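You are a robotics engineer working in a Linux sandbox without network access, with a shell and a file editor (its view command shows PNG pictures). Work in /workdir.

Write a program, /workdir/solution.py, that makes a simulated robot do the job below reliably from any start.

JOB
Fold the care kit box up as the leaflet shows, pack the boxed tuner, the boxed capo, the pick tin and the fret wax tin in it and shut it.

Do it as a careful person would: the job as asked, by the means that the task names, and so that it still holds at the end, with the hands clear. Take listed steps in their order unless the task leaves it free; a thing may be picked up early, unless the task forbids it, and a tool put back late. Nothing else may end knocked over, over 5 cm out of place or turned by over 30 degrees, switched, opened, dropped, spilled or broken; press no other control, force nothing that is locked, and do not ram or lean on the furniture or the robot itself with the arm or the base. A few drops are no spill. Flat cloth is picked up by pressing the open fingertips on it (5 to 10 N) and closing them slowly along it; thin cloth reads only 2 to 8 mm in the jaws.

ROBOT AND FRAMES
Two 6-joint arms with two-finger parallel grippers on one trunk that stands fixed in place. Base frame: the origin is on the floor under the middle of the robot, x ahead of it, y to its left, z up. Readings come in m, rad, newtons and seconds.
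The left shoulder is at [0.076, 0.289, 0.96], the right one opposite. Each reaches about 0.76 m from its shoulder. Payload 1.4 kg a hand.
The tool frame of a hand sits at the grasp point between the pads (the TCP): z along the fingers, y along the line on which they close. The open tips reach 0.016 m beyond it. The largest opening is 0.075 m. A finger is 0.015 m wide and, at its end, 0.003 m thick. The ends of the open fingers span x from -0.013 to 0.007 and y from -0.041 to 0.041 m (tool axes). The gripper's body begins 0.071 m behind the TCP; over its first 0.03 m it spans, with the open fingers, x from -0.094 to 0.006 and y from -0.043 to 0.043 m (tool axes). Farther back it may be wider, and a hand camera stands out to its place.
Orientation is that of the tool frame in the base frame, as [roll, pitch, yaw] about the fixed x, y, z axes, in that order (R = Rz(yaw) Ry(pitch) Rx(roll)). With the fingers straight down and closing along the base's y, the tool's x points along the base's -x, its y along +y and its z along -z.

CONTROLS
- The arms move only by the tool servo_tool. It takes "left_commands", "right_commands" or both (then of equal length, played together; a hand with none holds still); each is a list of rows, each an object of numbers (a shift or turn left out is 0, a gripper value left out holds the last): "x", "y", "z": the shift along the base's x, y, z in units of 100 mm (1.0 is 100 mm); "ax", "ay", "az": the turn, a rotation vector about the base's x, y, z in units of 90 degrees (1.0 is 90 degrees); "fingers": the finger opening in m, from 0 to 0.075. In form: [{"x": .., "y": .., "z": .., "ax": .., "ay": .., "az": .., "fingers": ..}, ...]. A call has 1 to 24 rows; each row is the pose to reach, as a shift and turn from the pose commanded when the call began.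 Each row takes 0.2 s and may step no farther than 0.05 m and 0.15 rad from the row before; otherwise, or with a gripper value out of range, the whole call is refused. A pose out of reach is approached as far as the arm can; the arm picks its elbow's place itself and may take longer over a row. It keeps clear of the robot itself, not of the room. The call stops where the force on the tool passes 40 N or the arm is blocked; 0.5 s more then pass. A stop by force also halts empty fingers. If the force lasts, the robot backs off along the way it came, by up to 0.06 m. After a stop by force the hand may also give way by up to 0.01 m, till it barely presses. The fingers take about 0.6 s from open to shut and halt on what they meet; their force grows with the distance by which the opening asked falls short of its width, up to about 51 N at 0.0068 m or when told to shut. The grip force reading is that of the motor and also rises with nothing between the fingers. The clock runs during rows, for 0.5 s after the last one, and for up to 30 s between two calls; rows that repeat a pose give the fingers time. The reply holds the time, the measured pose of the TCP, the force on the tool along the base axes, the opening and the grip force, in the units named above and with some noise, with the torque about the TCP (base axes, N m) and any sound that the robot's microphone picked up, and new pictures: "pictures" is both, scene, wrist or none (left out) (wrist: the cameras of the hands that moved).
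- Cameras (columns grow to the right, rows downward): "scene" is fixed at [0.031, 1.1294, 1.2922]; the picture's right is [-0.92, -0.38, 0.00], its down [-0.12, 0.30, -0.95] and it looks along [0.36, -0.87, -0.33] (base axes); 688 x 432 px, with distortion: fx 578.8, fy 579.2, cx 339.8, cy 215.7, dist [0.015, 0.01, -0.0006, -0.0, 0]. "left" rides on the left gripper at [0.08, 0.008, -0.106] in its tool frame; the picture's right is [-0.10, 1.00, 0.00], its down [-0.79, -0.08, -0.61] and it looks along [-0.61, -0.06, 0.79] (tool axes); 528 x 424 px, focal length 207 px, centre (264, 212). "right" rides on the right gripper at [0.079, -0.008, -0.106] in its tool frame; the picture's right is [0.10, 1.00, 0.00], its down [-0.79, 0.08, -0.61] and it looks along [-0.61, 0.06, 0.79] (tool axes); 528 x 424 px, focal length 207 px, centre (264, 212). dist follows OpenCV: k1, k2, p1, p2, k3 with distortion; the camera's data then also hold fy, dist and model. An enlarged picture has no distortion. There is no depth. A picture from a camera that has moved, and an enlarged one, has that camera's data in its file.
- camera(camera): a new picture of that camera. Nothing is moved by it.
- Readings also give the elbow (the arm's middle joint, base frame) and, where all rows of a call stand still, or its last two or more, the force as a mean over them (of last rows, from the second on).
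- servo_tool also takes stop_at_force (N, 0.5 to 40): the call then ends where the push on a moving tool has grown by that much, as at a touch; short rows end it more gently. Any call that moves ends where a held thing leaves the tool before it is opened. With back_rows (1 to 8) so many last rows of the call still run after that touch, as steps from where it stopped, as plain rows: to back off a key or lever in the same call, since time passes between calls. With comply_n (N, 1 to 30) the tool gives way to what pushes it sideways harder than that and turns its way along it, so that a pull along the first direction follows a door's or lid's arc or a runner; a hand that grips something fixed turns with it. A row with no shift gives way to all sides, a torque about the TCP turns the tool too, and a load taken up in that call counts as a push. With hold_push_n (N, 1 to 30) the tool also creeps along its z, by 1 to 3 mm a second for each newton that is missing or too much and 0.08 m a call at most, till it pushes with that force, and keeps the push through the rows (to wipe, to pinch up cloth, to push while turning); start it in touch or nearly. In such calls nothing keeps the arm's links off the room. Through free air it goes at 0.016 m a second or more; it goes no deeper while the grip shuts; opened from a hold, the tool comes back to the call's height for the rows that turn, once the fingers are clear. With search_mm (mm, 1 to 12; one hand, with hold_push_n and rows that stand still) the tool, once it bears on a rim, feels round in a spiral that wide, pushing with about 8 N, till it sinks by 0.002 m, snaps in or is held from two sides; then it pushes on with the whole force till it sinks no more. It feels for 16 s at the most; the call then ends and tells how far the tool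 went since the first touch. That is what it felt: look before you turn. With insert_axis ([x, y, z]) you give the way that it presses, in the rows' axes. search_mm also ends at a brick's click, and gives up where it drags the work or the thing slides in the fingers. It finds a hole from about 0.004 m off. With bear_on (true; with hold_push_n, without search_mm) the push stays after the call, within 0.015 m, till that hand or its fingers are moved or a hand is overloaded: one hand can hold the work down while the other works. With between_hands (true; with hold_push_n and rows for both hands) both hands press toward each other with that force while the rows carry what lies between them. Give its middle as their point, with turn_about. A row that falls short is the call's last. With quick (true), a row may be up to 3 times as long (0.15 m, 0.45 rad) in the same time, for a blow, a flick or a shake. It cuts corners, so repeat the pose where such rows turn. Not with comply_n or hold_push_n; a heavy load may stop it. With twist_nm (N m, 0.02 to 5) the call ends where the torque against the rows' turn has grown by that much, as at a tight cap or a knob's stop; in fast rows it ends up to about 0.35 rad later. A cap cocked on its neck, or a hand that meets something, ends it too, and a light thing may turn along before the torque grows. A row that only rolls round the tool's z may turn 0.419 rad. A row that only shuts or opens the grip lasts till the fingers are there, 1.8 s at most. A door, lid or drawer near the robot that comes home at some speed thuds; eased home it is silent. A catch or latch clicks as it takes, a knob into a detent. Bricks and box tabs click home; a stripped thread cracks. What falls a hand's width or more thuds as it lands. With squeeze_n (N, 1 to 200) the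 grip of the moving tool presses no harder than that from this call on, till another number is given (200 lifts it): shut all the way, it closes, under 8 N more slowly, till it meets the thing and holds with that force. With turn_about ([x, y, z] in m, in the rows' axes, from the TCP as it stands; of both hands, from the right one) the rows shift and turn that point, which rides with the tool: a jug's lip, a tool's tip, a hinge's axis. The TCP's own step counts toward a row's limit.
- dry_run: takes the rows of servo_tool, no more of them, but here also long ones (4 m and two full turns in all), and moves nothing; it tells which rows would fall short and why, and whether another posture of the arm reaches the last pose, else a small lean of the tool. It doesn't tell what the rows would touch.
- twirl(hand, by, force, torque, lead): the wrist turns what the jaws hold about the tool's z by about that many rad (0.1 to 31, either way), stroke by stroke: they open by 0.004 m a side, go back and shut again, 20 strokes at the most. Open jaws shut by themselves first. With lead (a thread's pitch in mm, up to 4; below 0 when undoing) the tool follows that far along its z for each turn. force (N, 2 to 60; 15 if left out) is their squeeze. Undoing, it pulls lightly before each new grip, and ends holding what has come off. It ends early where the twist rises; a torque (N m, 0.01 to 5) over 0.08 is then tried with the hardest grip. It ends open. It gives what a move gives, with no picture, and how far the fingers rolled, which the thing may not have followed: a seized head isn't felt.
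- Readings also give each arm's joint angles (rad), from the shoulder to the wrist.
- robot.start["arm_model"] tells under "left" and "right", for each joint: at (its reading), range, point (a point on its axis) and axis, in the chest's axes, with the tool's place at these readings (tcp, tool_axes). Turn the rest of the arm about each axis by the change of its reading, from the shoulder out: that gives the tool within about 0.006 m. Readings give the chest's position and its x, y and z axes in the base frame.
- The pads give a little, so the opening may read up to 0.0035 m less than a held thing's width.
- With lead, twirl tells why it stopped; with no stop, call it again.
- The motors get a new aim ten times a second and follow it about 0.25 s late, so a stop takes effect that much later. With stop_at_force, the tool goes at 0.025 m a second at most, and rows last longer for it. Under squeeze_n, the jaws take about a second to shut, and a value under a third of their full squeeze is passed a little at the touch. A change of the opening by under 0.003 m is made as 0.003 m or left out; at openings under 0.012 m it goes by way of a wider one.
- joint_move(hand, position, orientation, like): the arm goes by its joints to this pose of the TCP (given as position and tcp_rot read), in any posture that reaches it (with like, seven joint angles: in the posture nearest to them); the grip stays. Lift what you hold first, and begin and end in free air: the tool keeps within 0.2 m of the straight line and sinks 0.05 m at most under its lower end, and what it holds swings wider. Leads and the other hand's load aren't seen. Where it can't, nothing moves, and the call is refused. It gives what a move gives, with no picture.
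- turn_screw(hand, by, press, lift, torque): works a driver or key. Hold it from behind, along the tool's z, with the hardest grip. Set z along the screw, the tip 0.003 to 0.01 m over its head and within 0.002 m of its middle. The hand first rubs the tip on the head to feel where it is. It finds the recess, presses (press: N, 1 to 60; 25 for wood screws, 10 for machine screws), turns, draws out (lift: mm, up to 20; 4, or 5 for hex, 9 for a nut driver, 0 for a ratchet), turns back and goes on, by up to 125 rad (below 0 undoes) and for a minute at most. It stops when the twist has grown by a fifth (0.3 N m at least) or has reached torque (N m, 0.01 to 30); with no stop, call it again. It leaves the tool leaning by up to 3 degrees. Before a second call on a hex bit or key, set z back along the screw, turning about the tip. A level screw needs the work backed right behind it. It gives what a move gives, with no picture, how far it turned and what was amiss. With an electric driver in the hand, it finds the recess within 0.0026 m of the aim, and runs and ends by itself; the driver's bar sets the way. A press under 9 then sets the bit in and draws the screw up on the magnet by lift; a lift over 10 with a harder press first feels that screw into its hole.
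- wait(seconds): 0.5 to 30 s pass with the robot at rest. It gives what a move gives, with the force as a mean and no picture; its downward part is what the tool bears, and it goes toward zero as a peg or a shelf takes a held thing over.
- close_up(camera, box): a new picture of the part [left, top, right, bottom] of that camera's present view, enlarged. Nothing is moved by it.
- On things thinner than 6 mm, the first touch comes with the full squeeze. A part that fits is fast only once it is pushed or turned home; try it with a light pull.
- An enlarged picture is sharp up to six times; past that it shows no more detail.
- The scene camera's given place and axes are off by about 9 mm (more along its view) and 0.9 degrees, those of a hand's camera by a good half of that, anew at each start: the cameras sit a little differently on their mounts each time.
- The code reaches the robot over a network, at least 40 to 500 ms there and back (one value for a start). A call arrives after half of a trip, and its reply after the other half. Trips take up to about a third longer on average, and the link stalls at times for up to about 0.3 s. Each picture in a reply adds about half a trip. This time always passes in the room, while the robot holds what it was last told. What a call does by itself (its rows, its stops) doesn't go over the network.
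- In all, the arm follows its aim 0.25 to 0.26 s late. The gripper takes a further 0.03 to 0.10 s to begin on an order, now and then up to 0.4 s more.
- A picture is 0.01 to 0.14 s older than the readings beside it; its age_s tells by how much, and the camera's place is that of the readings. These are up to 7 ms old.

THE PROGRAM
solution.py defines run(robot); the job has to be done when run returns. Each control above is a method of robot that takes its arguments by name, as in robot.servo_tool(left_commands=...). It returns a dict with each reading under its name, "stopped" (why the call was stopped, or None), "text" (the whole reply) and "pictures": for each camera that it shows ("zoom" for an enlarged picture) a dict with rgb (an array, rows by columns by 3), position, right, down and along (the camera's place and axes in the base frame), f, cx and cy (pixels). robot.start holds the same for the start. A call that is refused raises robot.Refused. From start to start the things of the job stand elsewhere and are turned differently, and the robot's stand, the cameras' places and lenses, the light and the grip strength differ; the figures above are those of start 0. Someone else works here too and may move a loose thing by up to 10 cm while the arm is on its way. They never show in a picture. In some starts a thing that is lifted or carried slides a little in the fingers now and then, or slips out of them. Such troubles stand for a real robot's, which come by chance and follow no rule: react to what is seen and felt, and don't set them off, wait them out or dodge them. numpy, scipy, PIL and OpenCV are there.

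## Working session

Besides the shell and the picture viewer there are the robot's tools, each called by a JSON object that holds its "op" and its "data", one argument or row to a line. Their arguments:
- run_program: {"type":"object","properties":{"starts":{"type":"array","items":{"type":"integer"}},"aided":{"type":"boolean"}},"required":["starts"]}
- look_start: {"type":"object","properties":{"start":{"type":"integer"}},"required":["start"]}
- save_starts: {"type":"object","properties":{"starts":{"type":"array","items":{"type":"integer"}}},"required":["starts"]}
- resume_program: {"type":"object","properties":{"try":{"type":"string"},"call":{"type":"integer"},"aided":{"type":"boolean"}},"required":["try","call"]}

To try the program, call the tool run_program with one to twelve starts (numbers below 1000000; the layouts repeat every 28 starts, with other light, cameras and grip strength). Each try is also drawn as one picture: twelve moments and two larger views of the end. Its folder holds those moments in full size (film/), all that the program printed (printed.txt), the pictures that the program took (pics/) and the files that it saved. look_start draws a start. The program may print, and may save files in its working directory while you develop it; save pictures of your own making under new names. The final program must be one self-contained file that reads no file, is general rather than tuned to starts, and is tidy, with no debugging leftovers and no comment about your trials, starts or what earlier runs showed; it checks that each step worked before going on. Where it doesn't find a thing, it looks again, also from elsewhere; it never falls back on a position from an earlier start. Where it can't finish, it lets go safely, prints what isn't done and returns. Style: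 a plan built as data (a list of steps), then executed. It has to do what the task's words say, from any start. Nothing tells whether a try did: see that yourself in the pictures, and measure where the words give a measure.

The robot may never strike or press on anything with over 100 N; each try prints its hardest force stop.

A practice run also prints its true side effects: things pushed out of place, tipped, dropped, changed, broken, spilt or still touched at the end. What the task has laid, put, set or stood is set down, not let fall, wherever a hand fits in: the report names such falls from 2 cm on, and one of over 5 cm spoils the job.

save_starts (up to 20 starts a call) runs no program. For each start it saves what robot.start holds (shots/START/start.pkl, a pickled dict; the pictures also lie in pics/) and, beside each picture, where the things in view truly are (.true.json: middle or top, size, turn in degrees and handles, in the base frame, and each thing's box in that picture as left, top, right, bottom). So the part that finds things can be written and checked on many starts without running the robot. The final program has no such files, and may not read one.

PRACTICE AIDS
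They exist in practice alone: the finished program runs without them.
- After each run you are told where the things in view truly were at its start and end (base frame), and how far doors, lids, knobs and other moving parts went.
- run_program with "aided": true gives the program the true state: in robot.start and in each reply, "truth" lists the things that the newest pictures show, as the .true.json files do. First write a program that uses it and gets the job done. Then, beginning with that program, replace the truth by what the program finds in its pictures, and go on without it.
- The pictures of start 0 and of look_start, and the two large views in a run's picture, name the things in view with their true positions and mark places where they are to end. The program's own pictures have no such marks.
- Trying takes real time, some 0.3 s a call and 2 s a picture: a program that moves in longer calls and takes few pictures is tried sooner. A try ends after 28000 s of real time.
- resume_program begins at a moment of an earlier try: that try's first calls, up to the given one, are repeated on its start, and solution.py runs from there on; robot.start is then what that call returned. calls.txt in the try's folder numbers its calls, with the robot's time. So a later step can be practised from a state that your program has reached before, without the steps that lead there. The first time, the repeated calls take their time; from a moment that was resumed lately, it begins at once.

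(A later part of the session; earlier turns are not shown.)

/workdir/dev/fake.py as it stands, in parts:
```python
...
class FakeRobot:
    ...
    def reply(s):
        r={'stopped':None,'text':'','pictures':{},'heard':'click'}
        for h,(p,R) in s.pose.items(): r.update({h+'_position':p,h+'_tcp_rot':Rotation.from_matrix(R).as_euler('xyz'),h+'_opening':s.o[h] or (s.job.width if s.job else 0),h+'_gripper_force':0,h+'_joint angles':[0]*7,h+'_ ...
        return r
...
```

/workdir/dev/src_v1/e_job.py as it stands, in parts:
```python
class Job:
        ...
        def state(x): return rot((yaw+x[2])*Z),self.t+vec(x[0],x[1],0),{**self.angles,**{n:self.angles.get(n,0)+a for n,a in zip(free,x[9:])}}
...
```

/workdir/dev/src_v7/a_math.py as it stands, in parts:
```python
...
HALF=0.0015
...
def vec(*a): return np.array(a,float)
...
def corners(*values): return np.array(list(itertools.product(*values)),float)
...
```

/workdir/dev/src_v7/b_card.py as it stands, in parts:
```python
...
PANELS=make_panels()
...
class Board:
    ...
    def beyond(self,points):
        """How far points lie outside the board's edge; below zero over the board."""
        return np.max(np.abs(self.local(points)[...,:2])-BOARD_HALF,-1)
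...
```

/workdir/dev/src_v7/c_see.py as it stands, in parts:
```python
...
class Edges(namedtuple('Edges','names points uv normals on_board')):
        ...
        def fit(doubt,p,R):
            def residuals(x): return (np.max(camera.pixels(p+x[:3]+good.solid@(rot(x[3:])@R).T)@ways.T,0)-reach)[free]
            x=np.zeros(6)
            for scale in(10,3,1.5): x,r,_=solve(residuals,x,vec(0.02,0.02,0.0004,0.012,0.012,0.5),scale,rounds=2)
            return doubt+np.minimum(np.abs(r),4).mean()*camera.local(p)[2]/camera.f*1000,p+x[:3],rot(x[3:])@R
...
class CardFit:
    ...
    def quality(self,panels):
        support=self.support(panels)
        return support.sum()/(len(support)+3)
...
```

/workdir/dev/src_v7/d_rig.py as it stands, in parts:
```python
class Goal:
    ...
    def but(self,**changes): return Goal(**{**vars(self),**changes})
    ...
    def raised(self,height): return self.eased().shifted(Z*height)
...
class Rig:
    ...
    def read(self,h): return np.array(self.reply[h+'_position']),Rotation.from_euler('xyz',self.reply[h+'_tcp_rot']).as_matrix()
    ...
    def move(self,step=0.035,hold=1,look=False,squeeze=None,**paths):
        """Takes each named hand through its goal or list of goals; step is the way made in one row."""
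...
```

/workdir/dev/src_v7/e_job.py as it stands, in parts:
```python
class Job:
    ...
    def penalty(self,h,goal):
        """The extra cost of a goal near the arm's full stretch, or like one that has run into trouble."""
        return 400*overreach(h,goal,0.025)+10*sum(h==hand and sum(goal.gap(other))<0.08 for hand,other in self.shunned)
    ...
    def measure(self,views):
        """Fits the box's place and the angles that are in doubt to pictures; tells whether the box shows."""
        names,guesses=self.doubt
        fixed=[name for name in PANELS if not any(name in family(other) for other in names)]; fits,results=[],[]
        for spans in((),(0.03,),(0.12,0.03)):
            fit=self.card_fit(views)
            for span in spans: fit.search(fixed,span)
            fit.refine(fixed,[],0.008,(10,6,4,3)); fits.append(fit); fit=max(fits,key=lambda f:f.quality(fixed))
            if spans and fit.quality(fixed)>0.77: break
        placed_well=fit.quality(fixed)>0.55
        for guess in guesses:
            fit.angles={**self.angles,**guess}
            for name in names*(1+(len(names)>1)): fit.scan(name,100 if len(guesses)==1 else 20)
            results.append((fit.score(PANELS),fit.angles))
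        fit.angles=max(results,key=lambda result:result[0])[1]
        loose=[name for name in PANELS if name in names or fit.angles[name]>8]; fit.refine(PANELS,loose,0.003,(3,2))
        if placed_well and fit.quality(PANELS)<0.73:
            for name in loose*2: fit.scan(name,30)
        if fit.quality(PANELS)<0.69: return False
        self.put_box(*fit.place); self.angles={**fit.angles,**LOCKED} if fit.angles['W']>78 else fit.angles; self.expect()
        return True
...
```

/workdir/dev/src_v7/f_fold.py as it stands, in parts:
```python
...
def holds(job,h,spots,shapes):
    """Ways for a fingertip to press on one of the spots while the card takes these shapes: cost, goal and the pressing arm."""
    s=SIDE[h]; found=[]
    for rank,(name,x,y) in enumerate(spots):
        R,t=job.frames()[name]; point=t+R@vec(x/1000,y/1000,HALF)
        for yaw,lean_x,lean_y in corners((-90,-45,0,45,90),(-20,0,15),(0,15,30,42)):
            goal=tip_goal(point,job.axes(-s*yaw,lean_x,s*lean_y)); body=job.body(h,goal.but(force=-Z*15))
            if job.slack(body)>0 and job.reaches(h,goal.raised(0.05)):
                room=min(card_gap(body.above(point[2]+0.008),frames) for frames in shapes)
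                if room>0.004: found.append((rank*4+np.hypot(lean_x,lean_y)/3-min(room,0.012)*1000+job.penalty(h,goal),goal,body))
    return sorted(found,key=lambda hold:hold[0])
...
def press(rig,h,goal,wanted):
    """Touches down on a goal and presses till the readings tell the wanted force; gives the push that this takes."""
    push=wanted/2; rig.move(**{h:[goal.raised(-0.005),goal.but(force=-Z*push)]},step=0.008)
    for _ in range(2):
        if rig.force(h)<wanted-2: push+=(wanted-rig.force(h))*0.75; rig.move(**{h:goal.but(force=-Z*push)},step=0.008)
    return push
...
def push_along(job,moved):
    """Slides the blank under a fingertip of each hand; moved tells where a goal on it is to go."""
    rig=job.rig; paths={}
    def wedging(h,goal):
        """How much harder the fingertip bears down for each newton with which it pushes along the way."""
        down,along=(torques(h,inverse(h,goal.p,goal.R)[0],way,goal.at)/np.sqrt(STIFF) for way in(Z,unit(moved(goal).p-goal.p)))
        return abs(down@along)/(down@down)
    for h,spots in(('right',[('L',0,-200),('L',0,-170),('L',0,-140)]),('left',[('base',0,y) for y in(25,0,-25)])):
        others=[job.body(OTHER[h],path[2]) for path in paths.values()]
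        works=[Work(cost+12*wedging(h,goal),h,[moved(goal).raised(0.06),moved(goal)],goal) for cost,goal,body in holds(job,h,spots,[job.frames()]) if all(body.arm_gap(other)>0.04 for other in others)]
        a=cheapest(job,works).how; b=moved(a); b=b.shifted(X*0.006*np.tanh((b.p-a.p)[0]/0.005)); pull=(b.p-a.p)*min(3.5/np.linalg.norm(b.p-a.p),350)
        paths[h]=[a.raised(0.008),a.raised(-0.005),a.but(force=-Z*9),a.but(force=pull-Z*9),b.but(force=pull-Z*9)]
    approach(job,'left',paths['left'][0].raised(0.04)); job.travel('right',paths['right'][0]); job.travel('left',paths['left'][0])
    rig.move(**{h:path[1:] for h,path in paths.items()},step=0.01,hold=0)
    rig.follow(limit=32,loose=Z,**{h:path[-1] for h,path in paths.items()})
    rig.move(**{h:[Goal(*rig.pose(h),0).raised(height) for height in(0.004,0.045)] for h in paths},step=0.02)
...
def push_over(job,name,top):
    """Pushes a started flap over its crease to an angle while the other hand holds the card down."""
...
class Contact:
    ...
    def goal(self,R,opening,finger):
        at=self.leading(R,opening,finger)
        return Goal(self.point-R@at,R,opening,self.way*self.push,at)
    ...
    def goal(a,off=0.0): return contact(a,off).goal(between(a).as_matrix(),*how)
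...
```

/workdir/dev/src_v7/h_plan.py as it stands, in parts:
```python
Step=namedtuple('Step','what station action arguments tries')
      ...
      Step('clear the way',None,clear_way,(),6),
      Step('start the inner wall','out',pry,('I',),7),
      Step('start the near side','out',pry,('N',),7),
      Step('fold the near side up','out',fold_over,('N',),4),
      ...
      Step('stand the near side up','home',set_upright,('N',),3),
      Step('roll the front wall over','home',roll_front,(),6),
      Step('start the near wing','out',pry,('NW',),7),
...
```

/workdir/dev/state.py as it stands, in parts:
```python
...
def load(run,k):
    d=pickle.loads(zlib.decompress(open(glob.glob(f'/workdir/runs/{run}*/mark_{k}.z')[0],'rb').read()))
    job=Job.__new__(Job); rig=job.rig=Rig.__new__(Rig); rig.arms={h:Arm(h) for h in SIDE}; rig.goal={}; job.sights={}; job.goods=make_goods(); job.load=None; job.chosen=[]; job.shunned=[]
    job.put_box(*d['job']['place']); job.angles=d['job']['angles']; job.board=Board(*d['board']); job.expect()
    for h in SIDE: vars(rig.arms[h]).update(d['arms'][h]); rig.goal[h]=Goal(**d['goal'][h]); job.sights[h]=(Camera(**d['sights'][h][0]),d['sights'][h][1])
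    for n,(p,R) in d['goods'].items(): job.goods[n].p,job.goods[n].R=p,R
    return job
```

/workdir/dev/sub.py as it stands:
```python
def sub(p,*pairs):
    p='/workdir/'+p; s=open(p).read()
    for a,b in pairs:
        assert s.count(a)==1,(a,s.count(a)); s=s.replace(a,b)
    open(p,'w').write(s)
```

View /tmp/m.png

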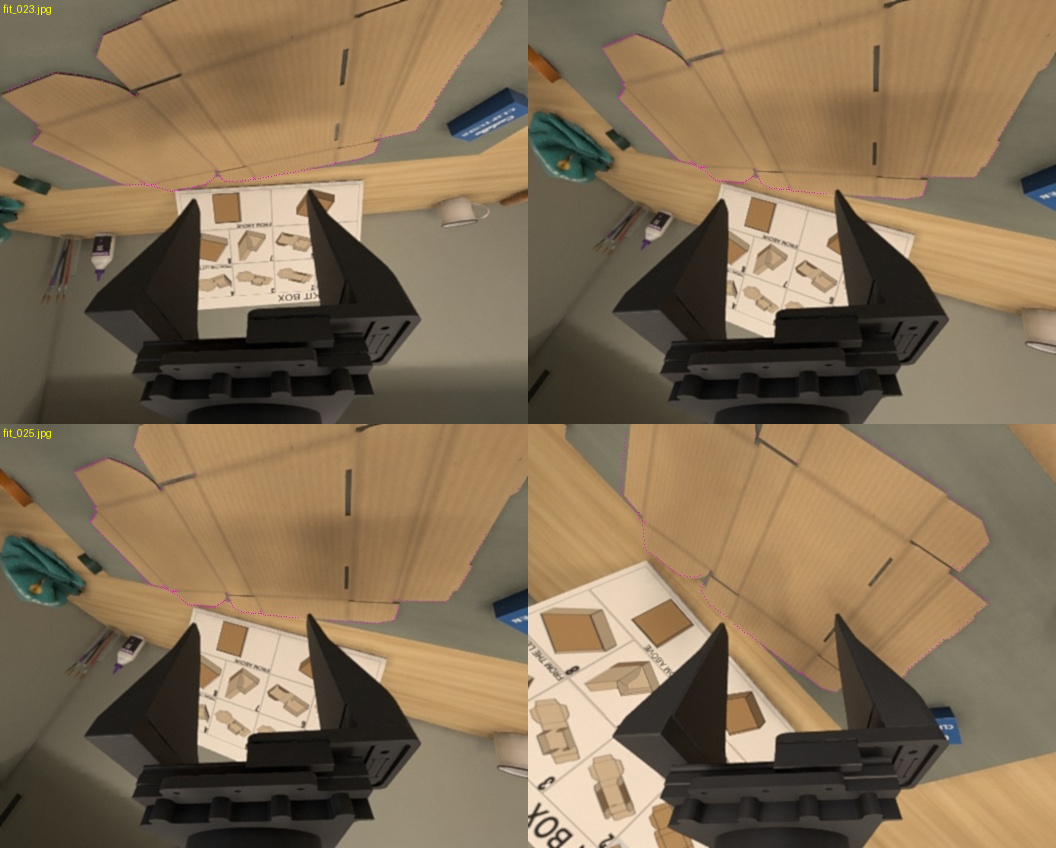

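```bash
cd /workdir && cat > /tmp/e.py <<'P'
exec(open('/workdir/dev/sub.py').read())
sub('src/f_fold.py',
("""point=t+R@vec(x/1000,y/1000,HALF)
        for yaw,lean_x,lean_y in corners((-90,-45,0,45,90),(-20,0,15),(0,15,30,42)):""",
"""point=t+R@vec(x/1000,y/1000,HALF); brink=max(0,job.board.beyond(point)+0.03)
        if brink>0.015: continue
        for yaw,lean_x,lean_y in corners((-90,-45,0,45,90),(-20,0,15),(0,15,30,42)):"""),
("found.append((rank*4+np.hypot(lean_x,lean_y)/3-min(room,0.012)*1000+job.penalty(h,goal),goal,body))",
 "found.append((rank*4+np.hypot(lean_x,lean_y)/3+(brink-min(room,0.012))*1000+job.penalty(h,goal),goal,body))"),
("""    \"\"\"Ways for a fingertip to press on one of the spots while the card takes these shapes: cost, goal and the pressing arm.\"\"\"""",
 """    \"\"\"Ways for a fingertip to press on a spot that the board backs while the card takes these shapes: cost, goal, arm.\"\"\""""),
("""    push=wanted/2; rig.move(**{h:[goal.raised(-0.005),goal.but(force=-Z*push)]},step=0.008)
""","""    borne=max(0,rig.reply[h+'_contact_force'][2]-5); push=wanted/2-borne
    rig.move(**{h:[goal.raised(0.002 if borne else -0.005),goal.but(force=-Z*push)]},step=0.008)
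"""))
sub('src/e_job.py',("if fit.quality(PANELS)<0.69: return False","if fit.quality(PANELS)<(0.69 if self.board else 0.55): return False"))
s=open('src/h_plan.py').read()
import re
s=s.replace(",),7),\n      Step('start",",),10),\n      Step('start")
s=re.sub(r"(pry,\('\w+',\)),\d+\)",r"\1,10)",s); s=re.sub(r"((?:fold_over|fold_ear),\('\w+',\)),\d+\)",r"\1,5)",s); s=s.replace("roll_front,(),6","roll_front,(),8")
open('src/h_plan.py','w').write(s)
P
python3 /tmp/e.py; sed -n 1,28p src/h_plan.py; cat > /tmp/t.py <<'P'
exec(open('/workdir/dev/state.py').read())
class Done(Exception): pass
def approach(job,h,goal): raise Done
for run in('117_start67','117_start62','117_start65','117_start69','111_start39'):
    job=load(run,7); 
    try: push_over(job,'F',140)
    except Done: 
        g=job.chosen[1][1]; print(run,job.place,job.chosen[0][0],((g.p+g.R@g.at-job.t)@job.R*1000).round(),job.board.beyond(g.p+g.R@g.at))
P
python3 /tmp/t.py
```

```text
Step=namedtuple('Step','what station action arguments tries')
PLAN=[Step('find the blank',None,find_blank,(),3),
      Step('find the goods',None,find_goods,(),3),
      Step('clear the way',None,clear_way,(),6),
      Step('start the inner wall','out',pry,('I',),10),
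      Step('start the near side','out',pry,('N',),10),
      Step('fold the near side up','out',fold_over,('N',),5),
      Step('start the far side','home',pry,('F',),10),
      Step('fold the far side up','home',fold_over,('F',),5),
      Step('fold the far front ear in','home',fold_ear,('FF',),5),
      Step('fold the near front ear in','home',fold_ear,('NF',),5),
      Step('fold the far back ear in','home',fold_ear,('FB',),5),
      Step('fold the near back ear in','home',fold_ear,('NB',),5),
      Step('stand the far side up','home',set_upright,('F',),3),
      Step('stand the near side up','home',set_upright,('N',),3),
      Step('roll the front wall over','home',roll_front,(),8),
      Step('start the near wing','out',pry,('NW',),10),
      Step('fold the near wing up','out',fold_over,('NW',),5),
      Step('start the far wing','home',pry,('FW',),10),
      Step('fold the far wing up','home',fold_over,('FW',),5),
      Step('start the lid flap','home',pry,('LF',),10),
      Step('fold the lid flap up','home',fold_over,('LF',),5),
      Step('start the back wall','home',start_back,(),4),
      Step('raise the back wall','home',raise_back,(),4),
      *(Step(f'pack the {name}','home',pack,(name,),7) for name in SLOTS),
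      Step('check the packing','home',check_packing,(),4),
      Step('shut the lid','home',shut,(),5)]
def let_go(job):
117_start67 [0.393 0.044 1.591] left [-30. -50.   1.] -0.028800466737714192
117_start62 [ 0.405  0.059 -0.1  ] left [-55. -50.   1.] -0.037598617974318044
117_start65 [0.395 0.027 0.867] left [-55. -50.   1.] -0.03276508368834785
117_start69 [ 0.391  0.041 -1.585] left [-55. -50.   1.] -0.1316878195488562
111_start39 [0.398 0.043 1.946] left [-30. -50.   1.] -0.031351241751281594
```

```bash
cd /workdir && cat > /tmp/e.py <<'P'
exec(open('/workdir/dev/sub.py').read())
sub('src/f_fold.py',
("""    for h,spots in(('right',[('L',0,-200),('L',0,-170),('L',0,-140)]),('left',[('base',0,y) for y in(25,0,-25)])):
""","""    for h,name,ys in(('right','L',(-200,-170,-140)),('left','base',(25,0,-25))):
        spots=[(name,0,y) for y in ys]+[(name,40,ys[1])]
"""))
P
python3 /tmp/e.py; export OMP_NUM_THREADS=1 OPENBLAS_NUM_THREADS=1; (python3 dev/fake.py 11 > /tmp/f1.txt 2>&1 &  python3 dev/fake.py 9 > /tmp/f2.txt 2>&1; wait); tail -4 /tmp/f1.txt /tmp/f2.txt | cut -c1-300; ./mk "CHEAT=False"
```

```text
tail: option used in invalid context -- 4
```

```bash
cd /workdir && for f in /tmp/f1.txt /tmp/f2.txt; do tail -n 4 $f | cut -c1-300; done
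```

```text
11 j4 -0.3 -4.2 home [0.402 0.047 1.   ] 59s rows 4110 [' capo:lc17', '14:63/52', '28:55/52', 'k tin:rc20S', 'k tin:rc3', 'tuner:lc42', 'x tin:rc30S', 'x tin:rc4']
     [ 0.402  0.03  -2.   ]
     62s rows 4169
     [' capo:lc8S', ' capo:lc9', '14:45/52', '28:50/52', 'k tin:rc18S', 'k tin:rc3', 'tuner:lc24S', 'tuner:lc4', 'x tin:rc34S', 'x tin:rc5']
     16 fold the near wing up: arms 40 platform 20 route -4 3s
```

{"op": "run_program", "data": {
  "starts": [84,87,88,89,91,92,93,95,97,123,86,90],
  "aided": true
}}

```text
start 84: the program ran to its end; ended at 1871 s after 733 calls; force stops 0; side effects: none; picture: runs/118_start84/film.png
truly, at the start (base frame, m): care kit box middle [0.486, 0.025, 0.754], turned 180.0 degrees; boxed tuner middle [0.57, 0.332, 0.764], turned 77.0 degrees; care kit box inside top [0.486, 0.024, 0.756], turned 180.0 degrees; boxed capo middle [0.363, 0.245, 0.762], turned -86.0 degrees; pick tin middle [0.498, -0.367, 0.761], turned -17.0 degrees; fret wax tin middle [0.383, -0.44, 0.749], turned 115.0 degrees; care kit box right back ear middle [0.375, -0.075, 0.754], turned to 0.0 degrees (shut 90.0, open 0.0); care kit box right lid wing middle [0.385, -0.174, 0.754], turned to 0.0 degrees (shut 90.0, open 0.0); care kit box right side middle [0.375, 0.026, 0.754], turned to 0.0 degrees (shut 90.0, open 0.0); care kit box right front ear middle [0.376, 0.128, 0.754], turned to -0.0 degrees (shut 90.0, open 0.0); care kit box back wall middle [0.486, -0.075, 0.754], turned to -0.0 degrees (shut 90.0, open 0.0); care kit box lid middle [0.486, -0.171, 0.754], turned to 0.0 degrees (shut 90.0, open 0.0); packing board middle [0.486, -0.021, 0.746], turned -90.0 degrees; care kit box lid flap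 middle [0.485, -0.262, 0.754], turned to 0.0 degrees (shut 90.0, open 0.0); care kit box front wall middle [0.486, 0.126, 0.754], turned to -0.0 degrees (shut 90.0, open 0.0); care kit box wall top middle [0.486, 0.154, 0.754], turned to -0.0 degrees (shut 90.0, open 0.0)
truly, at the end (base frame, m): care kit box middle [0.402, 0.031, 0.754], turned -180.0 degrees; care kit box wall top middle [0.402, 0.104, 0.803], turned to 78.5 degrees (shut 90.0, open 0.0); care kit box front wall middle [0.402, 0.107, 0.779], turned to 89.5 degrees (shut 90.0, open 0.0); care kit box inner wall middle [0.402, 0.1, 0.78], turned to 100.5 degrees (shut 90.0, open 0.0); care kit box lid flap middle [0.402, 0.096, 0.779], turned to 85.7 degrees (shut 90.0, open 0.0); care kit box right back ear middle [0.343, -0.043, 0.779], turned to 89.4 degrees (shut 90.0, open 0.0); care kit box back wall middle [0.403, -0.047, 0.779], turned to 87.5 degrees (shut 90.0, open 0.0); care kit box right side middle [0.316, 0.03, 0.779], turned to 89.6 degrees (shut 90.0, open 0.0); care kit box right lid wing middle [0.321, 0.026, 0.782], turned to 92.4 degrees (shut 90.0, open 0.0); care kit box lid middle [0.402, 0.024, 0.801], turned to 94.0 degrees (shut 90.0, open 0.0); care kit box left side middle [0.489, 0.031, 0.779], turned to 89.6 degrees (shut 90.0, open 0.0); teal t-shirt middle [0.658, -0.68, 0.772], its own corners (two of the hem, then the upper outer ends) [[0.579, -0.685, 0.741], [0.651, -0.676, 0.741], [0.708, -0.779, 0.741], [0.604, -0.604, 0.741]], the middle of its top edge [0.742, -0.703, 0.745], 20% lying open
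truly, parts that move: care kit box right back ear turns from 90 (shut) to 0 (open) degrees: 0 at the start, -2.8 to 143 on the way, 89.4 at the end; care kit box right lid wing turns from 90 (shut) to 0 (open) degrees: 0 at the start, 0 to 159.9 on the way, 92.4 at the end; care kit box right side turns from 90 (shut) to 0 (open) degrees: 0 at the start, 0 to 135.8 on the way, 89.6 at the end; care kit box right front ear turns from 90 (shut) to 0 (open) degrees: -0 at the start, -2.8 to 136.5 on the way, 89.6 at the end; care kit box back wall turns from 90 (shut) to 0 (open) degrees: -0 at the start, -0.5 to 90.5 on the way, 87.5 at the end; care kit box lid turns from 90 (shut) to 0 (open) degrees: 0 at the start, -0.8 to 94 on the way, 94 at the end; care kit box lid flap turns from 90 (shut) to 0 (open) degrees: 0 at the start, 0 to 118.5 on the way, 85.7 at the end; care kit box front wall turns from 90 (shut) to 0 (open) degrees: -0 at the start, -0.2 to 91.1 on the way, 89.5 at the end
pack the fret wax tin: stopped in row 7 (right hand): the held thing left the tool; the commanded pose is now the measured one
steps 29 calls 729 1100s ['start the inner wall x2', 'start the near side x2', 'start the far side x2', 'pack the fret wax tin x2']

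start 87: the program ran to its end; ended at 1751 s after 719 calls; force stops 0; side effects: none; picture: runs/118_start87/film.png
truly, at the start (base frame, m): care kit box middle [0.392, 0.229, 0.754], turned 166.0 degrees; boxed tuner middle [0.483, 0.494, 0.764], turned -18.0 degrees; care kit box inside top [0.392, 0.227, 0.756], turned 166.0 degrees; boxed capo middle [0.207, 0.461, 0.762], turned 57.0 degrees; pick tin middle [0.43, -0.187, 0.761], turned -108.0 degrees; fret wax tin middle [0.479, -0.267, 0.762], turned 76.0 degrees; care kit box right front ear middle [0.31, 0.355, 0.754], turned to -0.0 degrees (shut 90.0, open 0.0); care kit box right side middle [0.285, 0.256, 0.754], turned to -0.0 degrees (shut 90.0, open 0.0); care kit box front wall middle [0.417, 0.326, 0.754], turned to -0.0 degrees (shut 90.0, open 0.0); care kit box wall top middle [0.424, 0.353, 0.754], turned to 0.0 degrees (shut 90.0, open 0.0); care kit box inner wall middle [0.43, 0.379, 0.754], turned to 0.0 degrees (shut 90.0, open 0.0); care kit box right back ear middle [0.26, 0.159, 0.754], turned to 0.0 degrees (shut 90.0, open 0.0); care kit box back wall middle [0.367, 0.131, 0.754], turned to -0.0 degrees (shut 90.0, open 0.0); care kit box left front ear middle [0.524, 0.301, 0.754], turned to -0.0 degrees (shut 90.0, open 0.0); care kit box left side middle [0.499, 0.201, 0.754], turned to -0.0 degrees (shut 90.0, open 0.0); packing board middle [0.359, 0.115, 0.746], turned -89.0 degrees
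truly, at the end (base frame, m): care kit box middle [0.376, 0.052, 0.754], turned -178.0 degrees; teal t-shirt middle [0.558, -0.531, 0.772], its own corners (two of the hem, then the upper outer ends) [[0.479, -0.535, 0.741], [0.551, -0.527, 0.741], [0.607, -0.629, 0.741], [0.503, -0.454, 0.741]], the middle of its top edge [0.642, -0.553, 0.745], 20% lying open; care kit box wall top middle [0.374, 0.125, 0.803], turned to 78.5 degrees (shut 90.0, open 0.0); care kit box front wall middle [0.373, 0.129, 0.779], turned to 89.5 degrees (shut 90.0, open 0.0); care kit box inner wall middle [0.374, 0.121, 0.78], turned to 100.5 degrees (shut 90.0, open 0.0); care kit box lid flap middle [0.374, 0.117, 0.778], turned to 85.2 degrees (shut 90.0, open 0.0); packing board middle [0.359, 0.114, 0.746], turned -89.0 degrees; care kit box lid middle [0.376, 0.045, 0.8], turned to 94.5 degrees (shut 90.0, open 0.0); care kit box right side middle [0.289, 0.049, 0.779], turned to 89.6 degrees (shut 90.0, open 0.0); care kit box right lid wing middle [0.295, 0.045, 0.782], turned to 93.1 degrees (shut 90.0, open 0.0); care kit box left side middle [0.462, 0.055, 0.779], turned to 89.6 degrees (shut 90.0, open 0.0); care kit box back wall middle [0.378, -0.026, 0.779], turned to 87.5 degrees (shut 90.0, open 0.0); care kit box right back ear middle [0.319, -0.024, 0.779], turned to 89.4 degrees (shut 90.0, open 0.0)
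truly, parts that move: care kit box right front ear turns from 90 (shut) to 0 (open) degrees: -0 at the start, -2.9 to 142.8 on the way, 89.6 at the end; care kit box right side turns from 90 (shut) to 0 (open) degrees: -0 at the start, -0 to 135.9 on the way, 89.6 at the end; care kit box front wall turns from 90 (shut) to 0 (open) degrees: -0 at the start, -0.5 to 90.7 on the way, 89.5 at the end; care kit box wall top turns from 90 (shut) to 0 (open) degrees: 0 at the start, 0 to 80.7 on the way, 78.5 at the end; care kit box inner wall turns from 90 (shut) to 0 (open) degrees: 0 at the start, -0.6 to 130.7 on the way, 100.5 at the end; care kit box right back ear turns from 90 (shut) to 0 (open) degrees: 0 at the start, -2.9 to 144.6 on the way, 89.4 at the end; care kit box back wall turns from 90 (shut) to 0 (open) degrees: -0 at the start, -1.4 to 90.5 on the way, 87.5 at the end; care kit box left front ear turns from 90 (shut) to 0 (open) degrees: -0 at the start, -8.7 to 147.8 on the way, 89.6 at the end
steps 29 calls 715 1064s ['start the inner wall x2', 'start the far side x2', 'fold the far back ear in x2', 'pack the boxed capo x2']

start 88: the program ran to its end; ended at 1706 s after 699 calls; force stops 0; side effects: none; picture: runs/118_start88/film.png
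truly, at the start (base frame, m): care kit box middle [0.508, 0.005, 0.754], turned -179.0 degrees; boxed tuner middle [0.541, 0.225, 0.764], turned 91.0 degrees; care kit box inside top [0.508, 0.003, 0.756], turned -179.0 degrees; boxed capo middle [0.375, 0.206, 0.762], turned -156.0 degrees; pick tin middle [0.473, -0.445, 0.757], turned -27.0 degrees; fret wax tin middle [0.572, -0.45, 0.756], turned 114.0 degrees; care kit box right lid wing middle [0.41, -0.196, 0.754], turned to 0.0 degrees (shut 90.0, open 0.0); care kit box right back ear middle [0.399, -0.097, 0.754], turned to 0.0 degrees (shut 90.0, open 0.0); care kit box lid middle [0.51, -0.192, 0.754], turned to 0.0 degrees (shut 90.0, open 0.0); care kit box right front ear middle [0.397, 0.106, 0.754], turned to -0.0 degrees (shut 90.0, open 0.0); care kit box lid flap middle [0.511, -0.282, 0.754], turned to 0.0 degrees (shut 90.0, open 0.0); care kit box back wall middle [0.509, -0.096, 0.754], turned to -0.0 degrees (shut 90.0, open 0.0); care kit box right side middle [0.398, 0.004, 0.754], turned to 0.0 degrees (shut 90.0, open 0.0); packing board middle [0.509, -0.042, 0.746], turned -89.0 degrees; care kit box left lid wing middle [0.611, -0.194, 0.754], turned to 0.0 degrees (shut 90.0, open 0.0); care kit box front wall middle [0.507, 0.106, 0.754], turned to -0.0 degrees (shut 90.0, open 0.0)
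truly, at the end (base frame, m): care kit box middle [0.405, 0.038, 0.754], turned 179.0 degrees; care kit box wall top middle [0.407, 0.111, 0.803], turned to 79.6 degrees (shut 90.0, open 0.0); care kit box front wall middle [0.407, 0.115, 0.779], turned to 89.5 degrees (shut 90.0, open 0.0); care kit box inner wall middle [0.407, 0.107, 0.78], turned to 99.4 degrees (shut 90.0, open 0.0); care kit box lid flap middle [0.407, 0.103, 0.778], turned to 85.3 degrees (shut 90.0, open 0.0); care kit box right side middle [0.319, 0.04, 0.779], turned to 89.6 degrees (shut 90.0, open 0.0); care kit box right lid wing middle [0.324, 0.035, 0.782], turned to 91.6 degrees (shut 90.0, open 0.0); care kit box back wall middle [0.403, -0.04, 0.779], turned to 87.5 degrees (shut 90.0, open 0.0); care kit box right back ear middle [0.344, -0.034, 0.779], turned to 89.7 degrees (shut 90.0, open 0.0); care kit box lid middle [0.405, 0.031, 0.8], turned to 94.4 degrees (shut 90.0, open 0.0); care kit box left side middle [0.492, 0.036, 0.779], turned to 89.6 degrees (shut 90.0, open 0.0)
truly, parts that move: care kit box right lid wing turns from 90 (shut) to 0 (open) degrees: 0 at the start, 0 to 155.6 on the way, 91.6 at the end; care kit box right back ear turns from 90 (shut) to 0 (open) degrees: 0 at the start, -2.2 to 144.8 on the way, 89.7 at the end; care kit box lid turns from 90 (shut) to 0 (open) degrees: 0 at the start, -0.7 to 94.4 on the way, 94.4 at the end; care kit box right front ear turns from 90 (shut) to 0 (open) degrees: -0 at the start, -2.2 to 140.9 on the way, 89.6 at the end; care kit box lid flap turns from 90 (shut) to 0 (open) degrees: 0 at the start, 0 to 102.8 on the way, 85.3 at the end; care kit box back wall turns from 90 (shut) to 0 (open) degrees: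 -0 at the start, -1.3 to 90.5 on the way, 87.5 at the end; care kit box right side turns from 90 (shut) to 0 (open) degrees: 0 at the start, 0 to 135.5 on the way, 89.6 at the end; care kit box left lid wing turns from 90 (shut) to 0 (open) degrees: 0 at the start, 0 to 152.1 on the way, 89.7 at the end
steps 29 calls 695 1023s ['start the inner wall x2', 'start the near side x2']

start 89: the program ran to its end; ended at 1729 s after 679 calls; force stops 0; side effects: none; picture: runs/118_start89/film.png
truly, at the start (base frame, m): care kit box middle [0.417, 0.104, 0.754], turned 174.0 degrees; boxed tuner middle [0.397, 0.391, 0.764], turned 69.0 degrees; care kit box inside top [0.417, 0.102, 0.756], turned 174.0 degrees; boxed capo middle [0.313, 0.437, 0.756], turned -149.0 degrees; pick tin middle [0.507, -0.235, 0.761], turned -177.0 degrees; fret wax tin middle [0.251, -0.259, 0.762], turned 22.0 degrees; care kit box right back ear middle [0.297, 0.015, 0.754], turned to 0.0 degrees (shut 90.0, open 0.0); care kit box right lid wing middle [0.297, -0.084, 0.754], turned to 0.0 degrees (shut 90.0, open 0.0); care kit box right front ear middle [0.317, 0.217, 0.754], turned to -0.0 degrees (shut 90.0, open 0.0); care kit box front wall middle [0.427, 0.204, 0.754], turned to -0.0 degrees (shut 90.0, open 0.0); care kit box wall top middle [0.43, 0.231, 0.754], turned to -0.0 degrees (shut 90.0, open 0.0); care kit box inner wall middle [0.432, 0.258, 0.754], turned to 0.0 degrees (shut 90.0, open 0.0); care kit box right side middle [0.307, 0.115, 0.754], turned to 0.0 degrees (shut 90.0, open 0.0); packing board middle [0.385, 0.018, 0.746], turned -89.0 degrees; care kit box back wall middle [0.407, 0.004, 0.754], turned to -0.0 degrees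 (shut 90.0, open 0.0); care kit box lid middle [0.397, -0.091, 0.754], turned to 0.0 degrees (shut 90.0, open 0.0)
truly, at the end (base frame, m): care kit box middle [0.399, 0.031, 0.754], turned -179.0 degrees; yellow plug middle [0.335, 0.663, 0.747], turned 168.0 degrees; blue plug middle [0.365, 0.663, 0.747], turned 31.0 degrees; yellow plug middle [0.295, 0.663, 0.747], turned 119.0 degrees; blue plug middle [0.405, 0.663, 0.747], turned 170.0 degrees; red plug middle [0.265, 0.663, 0.747], turned 171.0 degrees; green plug middle [0.435, 0.663, 0.747], turned 130.0 degrees; red plug middle [0.225, 0.663, 0.747], turned 13.0 degrees; teal t-shirt middle [0.558, -0.631, 0.772], its own corners (two of the hem, then the upper outer ends) [[0.479, -0.635, 0.741], [0.551, -0.627, 0.741], [0.607, -0.729, 0.741], [0.503, -0.554, 0.741]], the middle of its top edge [0.642, -0.653, 0.745], 20% lying open; care kit box wall top middle [0.397, 0.104, 0.803], turned to 77.8 degrees (shut 90.0, open 0.0); green plug middle [0.475, 0.663, 0.747], turned 166.0 degrees; care kit box front wall middle [0.397, 0.107, 0.779], turned to 89.5 degrees (shut 90.0, open 0.0); care kit box inner wall middle [0.397, 0.1, 0.78], turned to 101.2 degrees (shut 90.0, open 0.0); white plug middle [0.505, 0.671, 0.745], turned 121.0 degrees; care kit box lid flap middle [0.397, 0.096, 0.778], turned to 85.3 degrees (shut 90.0, open 0.0); white plug middle [0.545, 0.671, 0.745], turned 165.0 degrees
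truly, parts that move: care kit box right back ear turns from 90 (shut) to 0 (open) degrees: 0 at the start, -2.8 to 146.4 on the way, 89.4 at the end; care kit box right lid wing turns from 90 (shut) to 0 (open) degrees: 0 at the start, 0 to 160.1 on the way, 93.2 at the end; care kit box right front ear turns from 90 (shut) to 0 (open) degrees: -0 at the start, -2.8 to 143.5 on the way, 89.6 at the end; care kit box front wall turns from 90 (shut) to 0 (open) degrees: -0 at the start, -0.2 to 90.6 on the way, 89.5 at the end; care kit box wall top turns from 90 (shut) to 0 (open) degrees: -0 at the start, -0.2 to 81.4 on the way, 77.8 at the end; care kit box inner wall turns from 90 (shut) to 0 (open) degrees: 0 at the start, -0.1 to 134.3 on the way, 101.2 at the end; care kit box right side turns from 90 (shut) to 0 (open) degrees: 0 at the start, 0 to 135.9 on the way, 89.6 at the end; care kit box back wall turns from 90 (shut) to 0 (open) degrees: -0 at the start, -1.4 to 90.5 on the way, 87.5 at the end
steps 29 calls 675 1048s ['fold the far back ear in x2']

start 91: the program ran to its end; ended at 1924 s after 715 calls; force stops 0; side effects: none; picture: runs/118_start91/film.png
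truly, at the start (base frame, m): care kit box middle [0.481, 0.061, 0.754], turned -180.0 degrees; boxed tuner middle [0.593, 0.363, 0.764], turned 142.0 degrees; care kit box inside top [0.481, 0.059, 0.756], turned -180.0 degrees; boxed capo middle [0.369, 0.361, 0.762], turned 16.0 degrees; pick tin middle [0.595, -0.301, 0.761], turned -121.0 degrees; fret wax tin middle [0.357, -0.326, 0.762], turned 81.0 degrees; care kit box right front ear middle [0.37, 0.162, 0.754], turned to -0.0 degrees (shut 90.0, open 0.0); care kit box right lid wing middle [0.383, -0.139, 0.754], turned to 0.0 degrees (shut 90.0, open 0.0); care kit box right back ear middle [0.372, -0.04, 0.754], turned to 0.0 degrees (shut 90.0, open 0.0); care kit box right side middle [0.371, 0.06, 0.754], turned to 0.0 degrees (shut 90.0, open 0.0); care kit box lid middle [0.483, -0.136, 0.754], turned to 0.0 degrees (shut 90.0, open 0.0); care kit box back wall middle [0.482, -0.04, 0.754], turned to -0.0 degrees (shut 90.0, open 0.0); care kit box front wall middle [0.481, 0.161, 0.754], turned to -0.0 degrees (shut 90.0, open 0.0); care kit box wall top middle [0.481, 0.189, 0.754], turned to -0.0 degrees (shut 90.0, open 0.0); care kit box inner wall middle [0.48, 0.216, 0.754], turned to 0.0 degrees (shut 90.0, open 0.0); care kit box lid flap middle [0.483, -0.227, 0.754], turned to 0.0 degrees (shut 90.0, open 0.0)
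truly, at the end (base frame, m): care kit box middle [0.403, 0.032, 0.754], turned -180.0 degrees; care kit box wall top middle [0.402, 0.106, 0.803], turned to 74.3 degrees (shut 90.0, open 0.0); care kit box front wall middle [0.402, 0.109, 0.779], turned to 89.7 degrees (shut 90.0, open 0.0); care kit box inner wall middle [0.402, 0.102, 0.781], turned to 104.6 degrees (shut 90.0, open 0.0); care kit box right back ear middle [0.343, -0.041, 0.779], turned to 90.3 degrees (shut 90.0, open 0.0); care kit box back wall middle [0.403, -0.045, 0.779], turned to 88.1 degrees (shut 90.0, open 0.0); teal t-shirt middle [0.658, -0.631, 0.772], its own corners (two of the hem, then the upper outer ends) [[0.579, -0.635, 0.741], [0.651, -0.627, 0.741], [0.707, -0.729, 0.741], [0.603, -0.554, 0.741]], the middle of its top edge [0.742, -0.653, 0.745], 20% lying open; care kit box right side middle [0.316, 0.032, 0.779], turned to 89.6 degrees (shut 90.0, open 0.0); care kit box lid middle [0.403, 0.026, 0.799], turned to 94.3 degrees (shut 90.0, open 0.0); care kit box right lid wing middle [0.32, 0.027, 0.781], turned to 87.8 degrees (shut 90.0, open 0.0)
truly, parts that move: care kit box right front ear turns from 90 (shut) to 0 (open) degrees: -0 at the start, -0.9 to 143.3 on the way, 89.6 at the end; care kit box right lid wing turns from 90 (shut) to 0 (open) degrees: 0 at the start, 0 to 146.9 on the way, 87.8 at the end; care kit box right back ear turns from 90 (shut) to 0 (open) degrees: 0 at the start, -0.8 to 145.5 on the way, 90.3 at the end; care kit box right side turns from 90 (shut) to 0 (open) degrees: 0 at the start, 0 to 134.5 on the way, 89.6 at the end; care kit box lid turns from 90 (shut) to 0 (open) degrees: 0 at the start, -0.9 to 94.3 on the way,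 94.3 at the end; care kit box back wall turns from 90 (shut) to 0 (open) degrees: -0 at the start, -1.2 to 90.5 on the way, 88.1 at the end; care kit box front wall turns from 90 (shut) to 0 (open) degrees: -0 at the start, -0.3 to 90.7 on the way, 89.7 at the end; care kit box wall top turns from 90 (shut) to 0 (open) degrees: -0 at the start, -0 to 81.3 on the way, 74.3 at the end
pack the pick tin: stopped in row 5 (right hand): the held thing left the tool; the commanded pose is now the measured one
steps 29 calls 711 1113s ['start the near side x2', 'start the far wing x2', 'pack the pick tin x2']

start 92: the program ran to its end; ended at 1709 s after 721 calls; force stops 1, the hardest at 40 N; side effects: none; picture: runs/118_start92/film.png
truly, at the start (base frame, m): care kit box middle [0.363, 0.07, 0.754], turned -180.0 degrees; boxed tuner middle [0.394, 0.38, 0.764], turned 10.0 degrees; care kit box inside top [0.363, 0.069, 0.756], turned -180.0 degrees; boxed capo middle [0.293, 0.299, 0.762], turned 104.0 degrees; pick tin middle [0.47, -0.313, 0.761], turned -131.0 degrees; fret wax tin middle [0.283, -0.338, 0.762], turned -48.0 degrees; care kit box right front ear middle [0.252, 0.172, 0.754], turned to -0.0 degrees (shut 90.0, open 0.0); care kit box inner wall middle [0.362, 0.225, 0.754], turned to 0.0 degrees (shut 90.0, open 0.0); care kit box wall top middle [0.362, 0.199, 0.754], turned to -0.0 degrees (shut 90.0, open 0.0); care kit box front wall middle [0.362, 0.171, 0.754], turned to -0.0 degrees (shut 90.0, open 0.0); care kit box right side middle [0.252, 0.07, 0.754], turned to 0.0 degrees (shut 90.0, open 0.0); care kit box right back ear middle [0.253, -0.031, 0.754], turned to 0.0 degrees (shut 90.0, open 0.0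); care kit box right lid wing middle [0.264, -0.13, 0.754], turned to 0.0 degrees (shut 90.0, open 0.0); care kit box back wall middle [0.364, -0.03, 0.754], turned to -0.0 degrees (shut 90.0, open 0.0); care kit box lid middle [0.364, -0.126, 0.754], turned to 0.0 degrees (shut 90.0, open 0.0); care kit box left front ear middle [0.473, 0.174, 0.754], turned to -0.0 degrees (shut 90.0, open 0.0)
truly, at the end (base frame, m): care kit box middle [0.383, 0.038, 0.754], turned -179.0 degrees; care kit box wall top middle [0.382, 0.111, 0.803], turned to 80.7 degrees (shut 90.0, open 0.0); care kit box front wall middle [0.382, 0.114, 0.779], turned to 89.5 degrees (shut 90.0, open 0.0); care kit box inner wall middle [0.382, 0.107, 0.78], turned to 98.3 degrees (shut 90.0, open 0.0); teal t-shirt middle [0.558, -0.631, 0.772], its own corners (two of the hem, then the upper outer ends) [[0.479, -0.635, 0.741], [0.551, -0.627, 0.741], [0.607, -0.729, 0.741], [0.503, -0.554, 0.741]], the middle of its top edge [0.642, -0.653, 0.745], 20% lying open; care kit box lid flap middle [0.382, 0.103, 0.78], turned to 85.9 degrees (shut 90.0, open 0.0); care kit box lid middle [0.383, 0.031, 0.801], turned to 93.8 degrees (shut 90.0, open 0.0); care kit box back wall middle [0.384, -0.04, 0.779], turned to 87.5 degrees (shut 90.0, open 0.0); care kit box right back ear middle [0.325, -0.037, 0.779], turned to 89.4 degrees (shut 90.0, open 0.0); care kit box right side middle [0.296, 0.036, 0.779], turned to 89.5 degrees (shut 90.0, open 0.0); care kit box right lid wing middle [0.301, 0.032, 0.783], turned to 90.8 degrees (shut 90.0, open 0.0); care kit box left side middle [0.47, 0.039, 0.779], turned to 89.5 degrees (shut 90.0, open 0.0); packing board middle [0.363, 0.023, 0.746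], turned -90.0 degrees
truly, parts that move: care kit box right front ear turns from 90 (shut) to 0 (open) degrees: -0 at the start, -2.4 to 143 on the way, 89.6 at the end; care kit box inner wall turns from 90 (shut) to 0 (open) degrees: 0 at the start, -0.1 to 133.3 on the way, 98.3 at the end; care kit box wall top turns from 90 (shut) to 0 (open) degrees: -0 at the start, -0 to 81.5 on the way, 80.7 at the end; care kit box front wall turns from 90 (shut) to 0 (open) degrees: -0 at the start, -0.3 to 90.8 on the way, 89.5 at the end; care kit box right side turns from 90 (shut) to 0 (open) degrees: 0 at the start, 0 to 135.6 on the way, 89.5 at the end; care kit box right back ear turns from 90 (shut) to 0 (open) degrees: 0 at the start, -2.3 to 141.9 on the way, 89.4 at the end; care kit box right lid wing turns from 90 (shut) to 0 (open) degrees: 0 at the start, 0 to 159.6 on the way, 90.8 at the end; care kit box back wall turns from 90 (shut) to 0 (open) degrees: -0 at the start, -3.2 to 90.5 on the way, 87.5 at the end
start the far side: stopped in row 8 (left hand): the force on the tool passed its limit at 40 N (the readings are from after the stop); the commanded pose is now the measured one
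steps 29 calls 717 1046s ['start the inner wall x2', 'start the near side x2', 'start the far side x2', 'start the near wing x2']

start 93: the program ran to its end; ended at 1670 s after 688 calls; force stops 0; side effects: none; picture: runs/118_start93/film.png
truly, at the start (base frame, m): care kit box middle [0.518, 0.085, 0.754], turned -171.0 degrees; boxed tuner middle [0.547, 0.344, 0.764], turned -25.0 degrees; care kit box inside top [0.519, 0.084, 0.756], turned -171.0 degrees; boxed capo middle [0.345, 0.322, 0.762], turned -17.0 degrees; pick tin middle [0.456, -0.346, 0.756], turned 62.0 degrees; fret wax tin middle [0.599, -0.348, 0.757], turned 44.0 degrees; care kit box right lid wing middle [0.452, -0.128, 0.754], turned to 0.0 degrees (shut 90.0, open 0.0); care kit box right front ear middle [0.392, 0.168, 0.754], turned to -0.0 degrees (shut 90.0, open 0.0); care kit box right back ear middle [0.426, -0.032, 0.754], turned to 0.0 degrees (shut 90.0, open 0.0); care kit box right side middle [0.409, 0.067, 0.754], turned to -0.0 degrees (shut 90.0, open 0.0); packing board middle [0.485, 0.059, 0.746], turned -92.0 degrees; care kit box front wall middle [0.502, 0.185, 0.754], turned to -0.0 degrees (shut 90.0, open 0.0); care kit box wall top middle [0.497, 0.212, 0.754], turned to 0.0 degrees (shut 90.0, open 0.0); care kit box inner wall middle [0.493, 0.238, 0.754], turned to 0.0 degrees (shut 90.0, open 0.0); care kit box lid middle [0.55, -0.108, 0.754], turned to 0.0 degrees (shut 90.0, open 0.0); care kit box back wall middle [0.535, -0.014, 0.754], turned to -0.0 degrees (shut 90.0, open 0.0)
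truly, at the end (base frame, m): care kit box middle [0.41, 0.034, 0.754], turned 174.0 degrees; care kit box wall top middle [0.418, 0.107, 0.803], turned to 77.6 degrees (shut 90.0, open 0.0); care kit box front wall middle [0.418, 0.111, 0.779], turned to 89.6 degrees (shut 90.0, open 0.0); care kit box inner wall middle [0.418, 0.103, 0.78], turned to 101.4 degrees (shut 90.0, open 0.0); care kit box lid flap middle [0.417, 0.099, 0.78], turned to 85.9 degrees (shut 90.0, open 0.0); teal t-shirt middle [0.658, -0.58, 0.772], its own corners (two of the hem, then the upper outer ends) [[0.579, -0.585, 0.741], [0.651, -0.576, 0.741], [0.708, -0.679, 0.741], [0.603, -0.504, 0.741]], the middle of its top edge [0.742, -0.603, 0.745], 20% lying open; care kit box right side middle [0.324, 0.043, 0.779], turned to 89.5 degrees (shut 90.0, open 0.0); care kit box right lid wing middle [0.329, 0.038, 0.783], turned to 92.1 degrees (shut 90.0, open 0.0); care kit box back wall middle [0.403, -0.043, 0.779], turned to 87.4 degrees (shut 90.0, open 0.0); care kit box right back ear middle [0.344, -0.033, 0.779], turned to 89.4 degrees (shut 90.0, open 0.0); care kit box lid middle [0.41, 0.027, 0.801], turned to 93.8 degrees (shut 90.0, open 0.0); packing board middle [0.485, 0.059, 0.746], turned -92.0 degrees
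truly, parts that move: care kit box right lid wing turns from 90 (shut) to 0 (open) degrees: 0 at the start, 0 to 156.1 on the way, 92.1 at the end; care kit box right front ear turns from 90 (shut) to 0 (open) degrees: -0 at the start, -2.8 to 141.8 on the way, 89.6 at the end; care kit box right back ear turns from 90 (shut) to 0 (open) degrees: 0 at the start, -2.7 to 144.4 on the way, 89.4 at the end; care kit box right side turns from 90 (shut) to 0 (open) degrees: -0 at the start, -0 to 135.8 on the way, 89.5 at the end; care kit box front wall turns from 90 (shut) to 0 (open) degrees: -0 at the start, -0.3 to 90.6 on the way, 89.6 at the end; care kit box wall top turns from 90 (shut) to 0 (open) degrees: 0 at the start, 0 to 81.3 on the way, 77.6 at the end; care kit box inner wall turns from 90 (shut) to 0 (open) degrees: 0 at the start, 0 to 129.6 on the way, 101.4 at the end; care kit box lid turns from 90 (shut) to 0 (open) degrees: 0 at the start, -0.8 to 93.8 on the way, 93.8 at the end
steps 29 calls 684 1003s ['start the near side x2']

start 95: the program ran to its end; ended at 1702 s after 691 calls; force stops 0; side effects: none; picture: runs/118_start95/film.png
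truly, at the start (base frame, m): care kit box middle [0.508, 0.156, 0.754], turned -179.0 degrees; boxed tuner middle [0.636, 0.458, 0.764], turned 25.0 degrees; care kit box inside top [0.508, 0.154, 0.756], turned -179.0 degrees; boxed capo middle [0.447, 0.507, 0.76], turned 115.0 degrees; pick tin middle [0.529, -0.238, 0.761], turned -34.0 degrees; fret wax tin middle [0.607, -0.241, 0.762], turned 79.0 degrees; care kit box right front ear middle [0.396, 0.257, 0.754], turned to -0.0 degrees (shut 90.0, open 0.0); care kit box lid flap middle [0.511, -0.132, 0.754], turned to 0.0 degrees (shut 90.0, open 0.0); red plug middle [0.375, 0.763, 0.747], turned 13.0 degrees; red plug middle [0.415, 0.763, 0.747], turned 171.0 degrees; care kit box right lid wing middle [0.41, -0.045, 0.754], turned to 0.0 degrees (shut 90.0, open 0.0); care kit box inner wall middle [0.506, 0.311, 0.754], turned to 0.0 degrees (shut 90.0, open 0.0); yellow plug middle [0.445, 0.763, 0.747], turned 119.0 degrees; care kit box wall top middle [0.506, 0.284, 0.754], turned to 0.0 degrees (shut 90.0, open 0.0)
truly, at the end (base frame, m): care kit box middle [0.403, 0.052, 0.754], turned -180.0 degrees; care kit box wall top middle [0.402, 0.126, 0.804], turned to 73.3 degrees (shut 90.0, open 0.0); care kit box front wall middle [0.402, 0.129, 0.779], turned to 89.7 degrees (shut 90.0, open 0.0); care kit box inner wall middle [0.403, 0.122, 0.781], turned to 105.5 degrees (shut 90.0, open 0.0); care kit box lid flap middle [0.403, 0.117, 0.78], turned to 86.1 degrees (shut 90.0, open 0.0); care kit box right side middle [0.316, 0.052, 0.779], turned to 89.4 degrees (shut 90.0, open 0.0); packing board middle [0.509, 0.109, 0.746], turned -89.0 degrees; care kit box lid middle [0.403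, 0.045, 0.801], turned to 93.6 degrees (shut 90.0, open 0.0); care kit box right lid wing middle [0.321, 0.047, 0.783], turned to 90.3 degrees (shut 90.0, open 0.0); teal t-shirt middle [0.708, -0.53, 0.772], its own corners (two of the hem, then the upper outer ends) [[0.629, -0.535, 0.741], [0.701, -0.526, 0.741], [0.758, -0.629, 0.741], [0.653, -0.454, 0.741]], the middle of its top edge [0.792, -0.553, 0.745], 20% lying open; care kit box right back ear middle [0.344, -0.022, 0.779], turned to 89.7 degrees (shut 90.0, open 0.0); care kit box back wall middle [0.404, -0.025, 0.779], turned to 87.5 degrees (shut 90.0, open 0.0); care kit box left side middle [0.49, 0.053, 0.779], turned to 89.4 degrees (shut 90.0, open 0.0)
truly, parts that move: care kit box right front ear turns from 90 (shut) to 0 (open) degrees: -0 at the start, -0.8 to 140.4 on the way, 89.6 at the end; care kit box lid flap turns from 90 (shut) to 0 (open) degrees: 0 at the start, 0 to 107.8 on the way, 86.1 at the end; care kit box right lid wing turns from 90 (shut) to 0 (open) degrees: 0 at the start, 0 to 154 on the way, 90.3 at the end; care kit box inner wall turns from 90 (shut) to 0 (open) degrees: 0 at the start, 0 to 132.3 on the way, 105.5 at the end; care kit box wall top turns from 90 (shut) to 0 (open) degrees: 0 at the start, -0.6 to 80.7 on the way, 73.3 at the end; care kit box right side turns from 90 (shut) to 0 (open) degrees: 0 at the start, 0 to 134.2 on the way, 89.4 at the end; care kit box back wall turns from 90 (shut) to 0 (open) degrees: -0 at the start, -0.8 to 90.5 on the way, 87.5 at the end; care kit box front wall turns from 90 (shut) to 0 (open) degrees: -0 at the start, -0.2 to 90.7 on the way, 89.7 at the end
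steps 29 calls 687 1044s ['start the inner wall x2']

start 97: the program ran to its end; ended at 1834 s after 793 calls; force stops 0; side effects: none; picture: runs/118_start97/film.png
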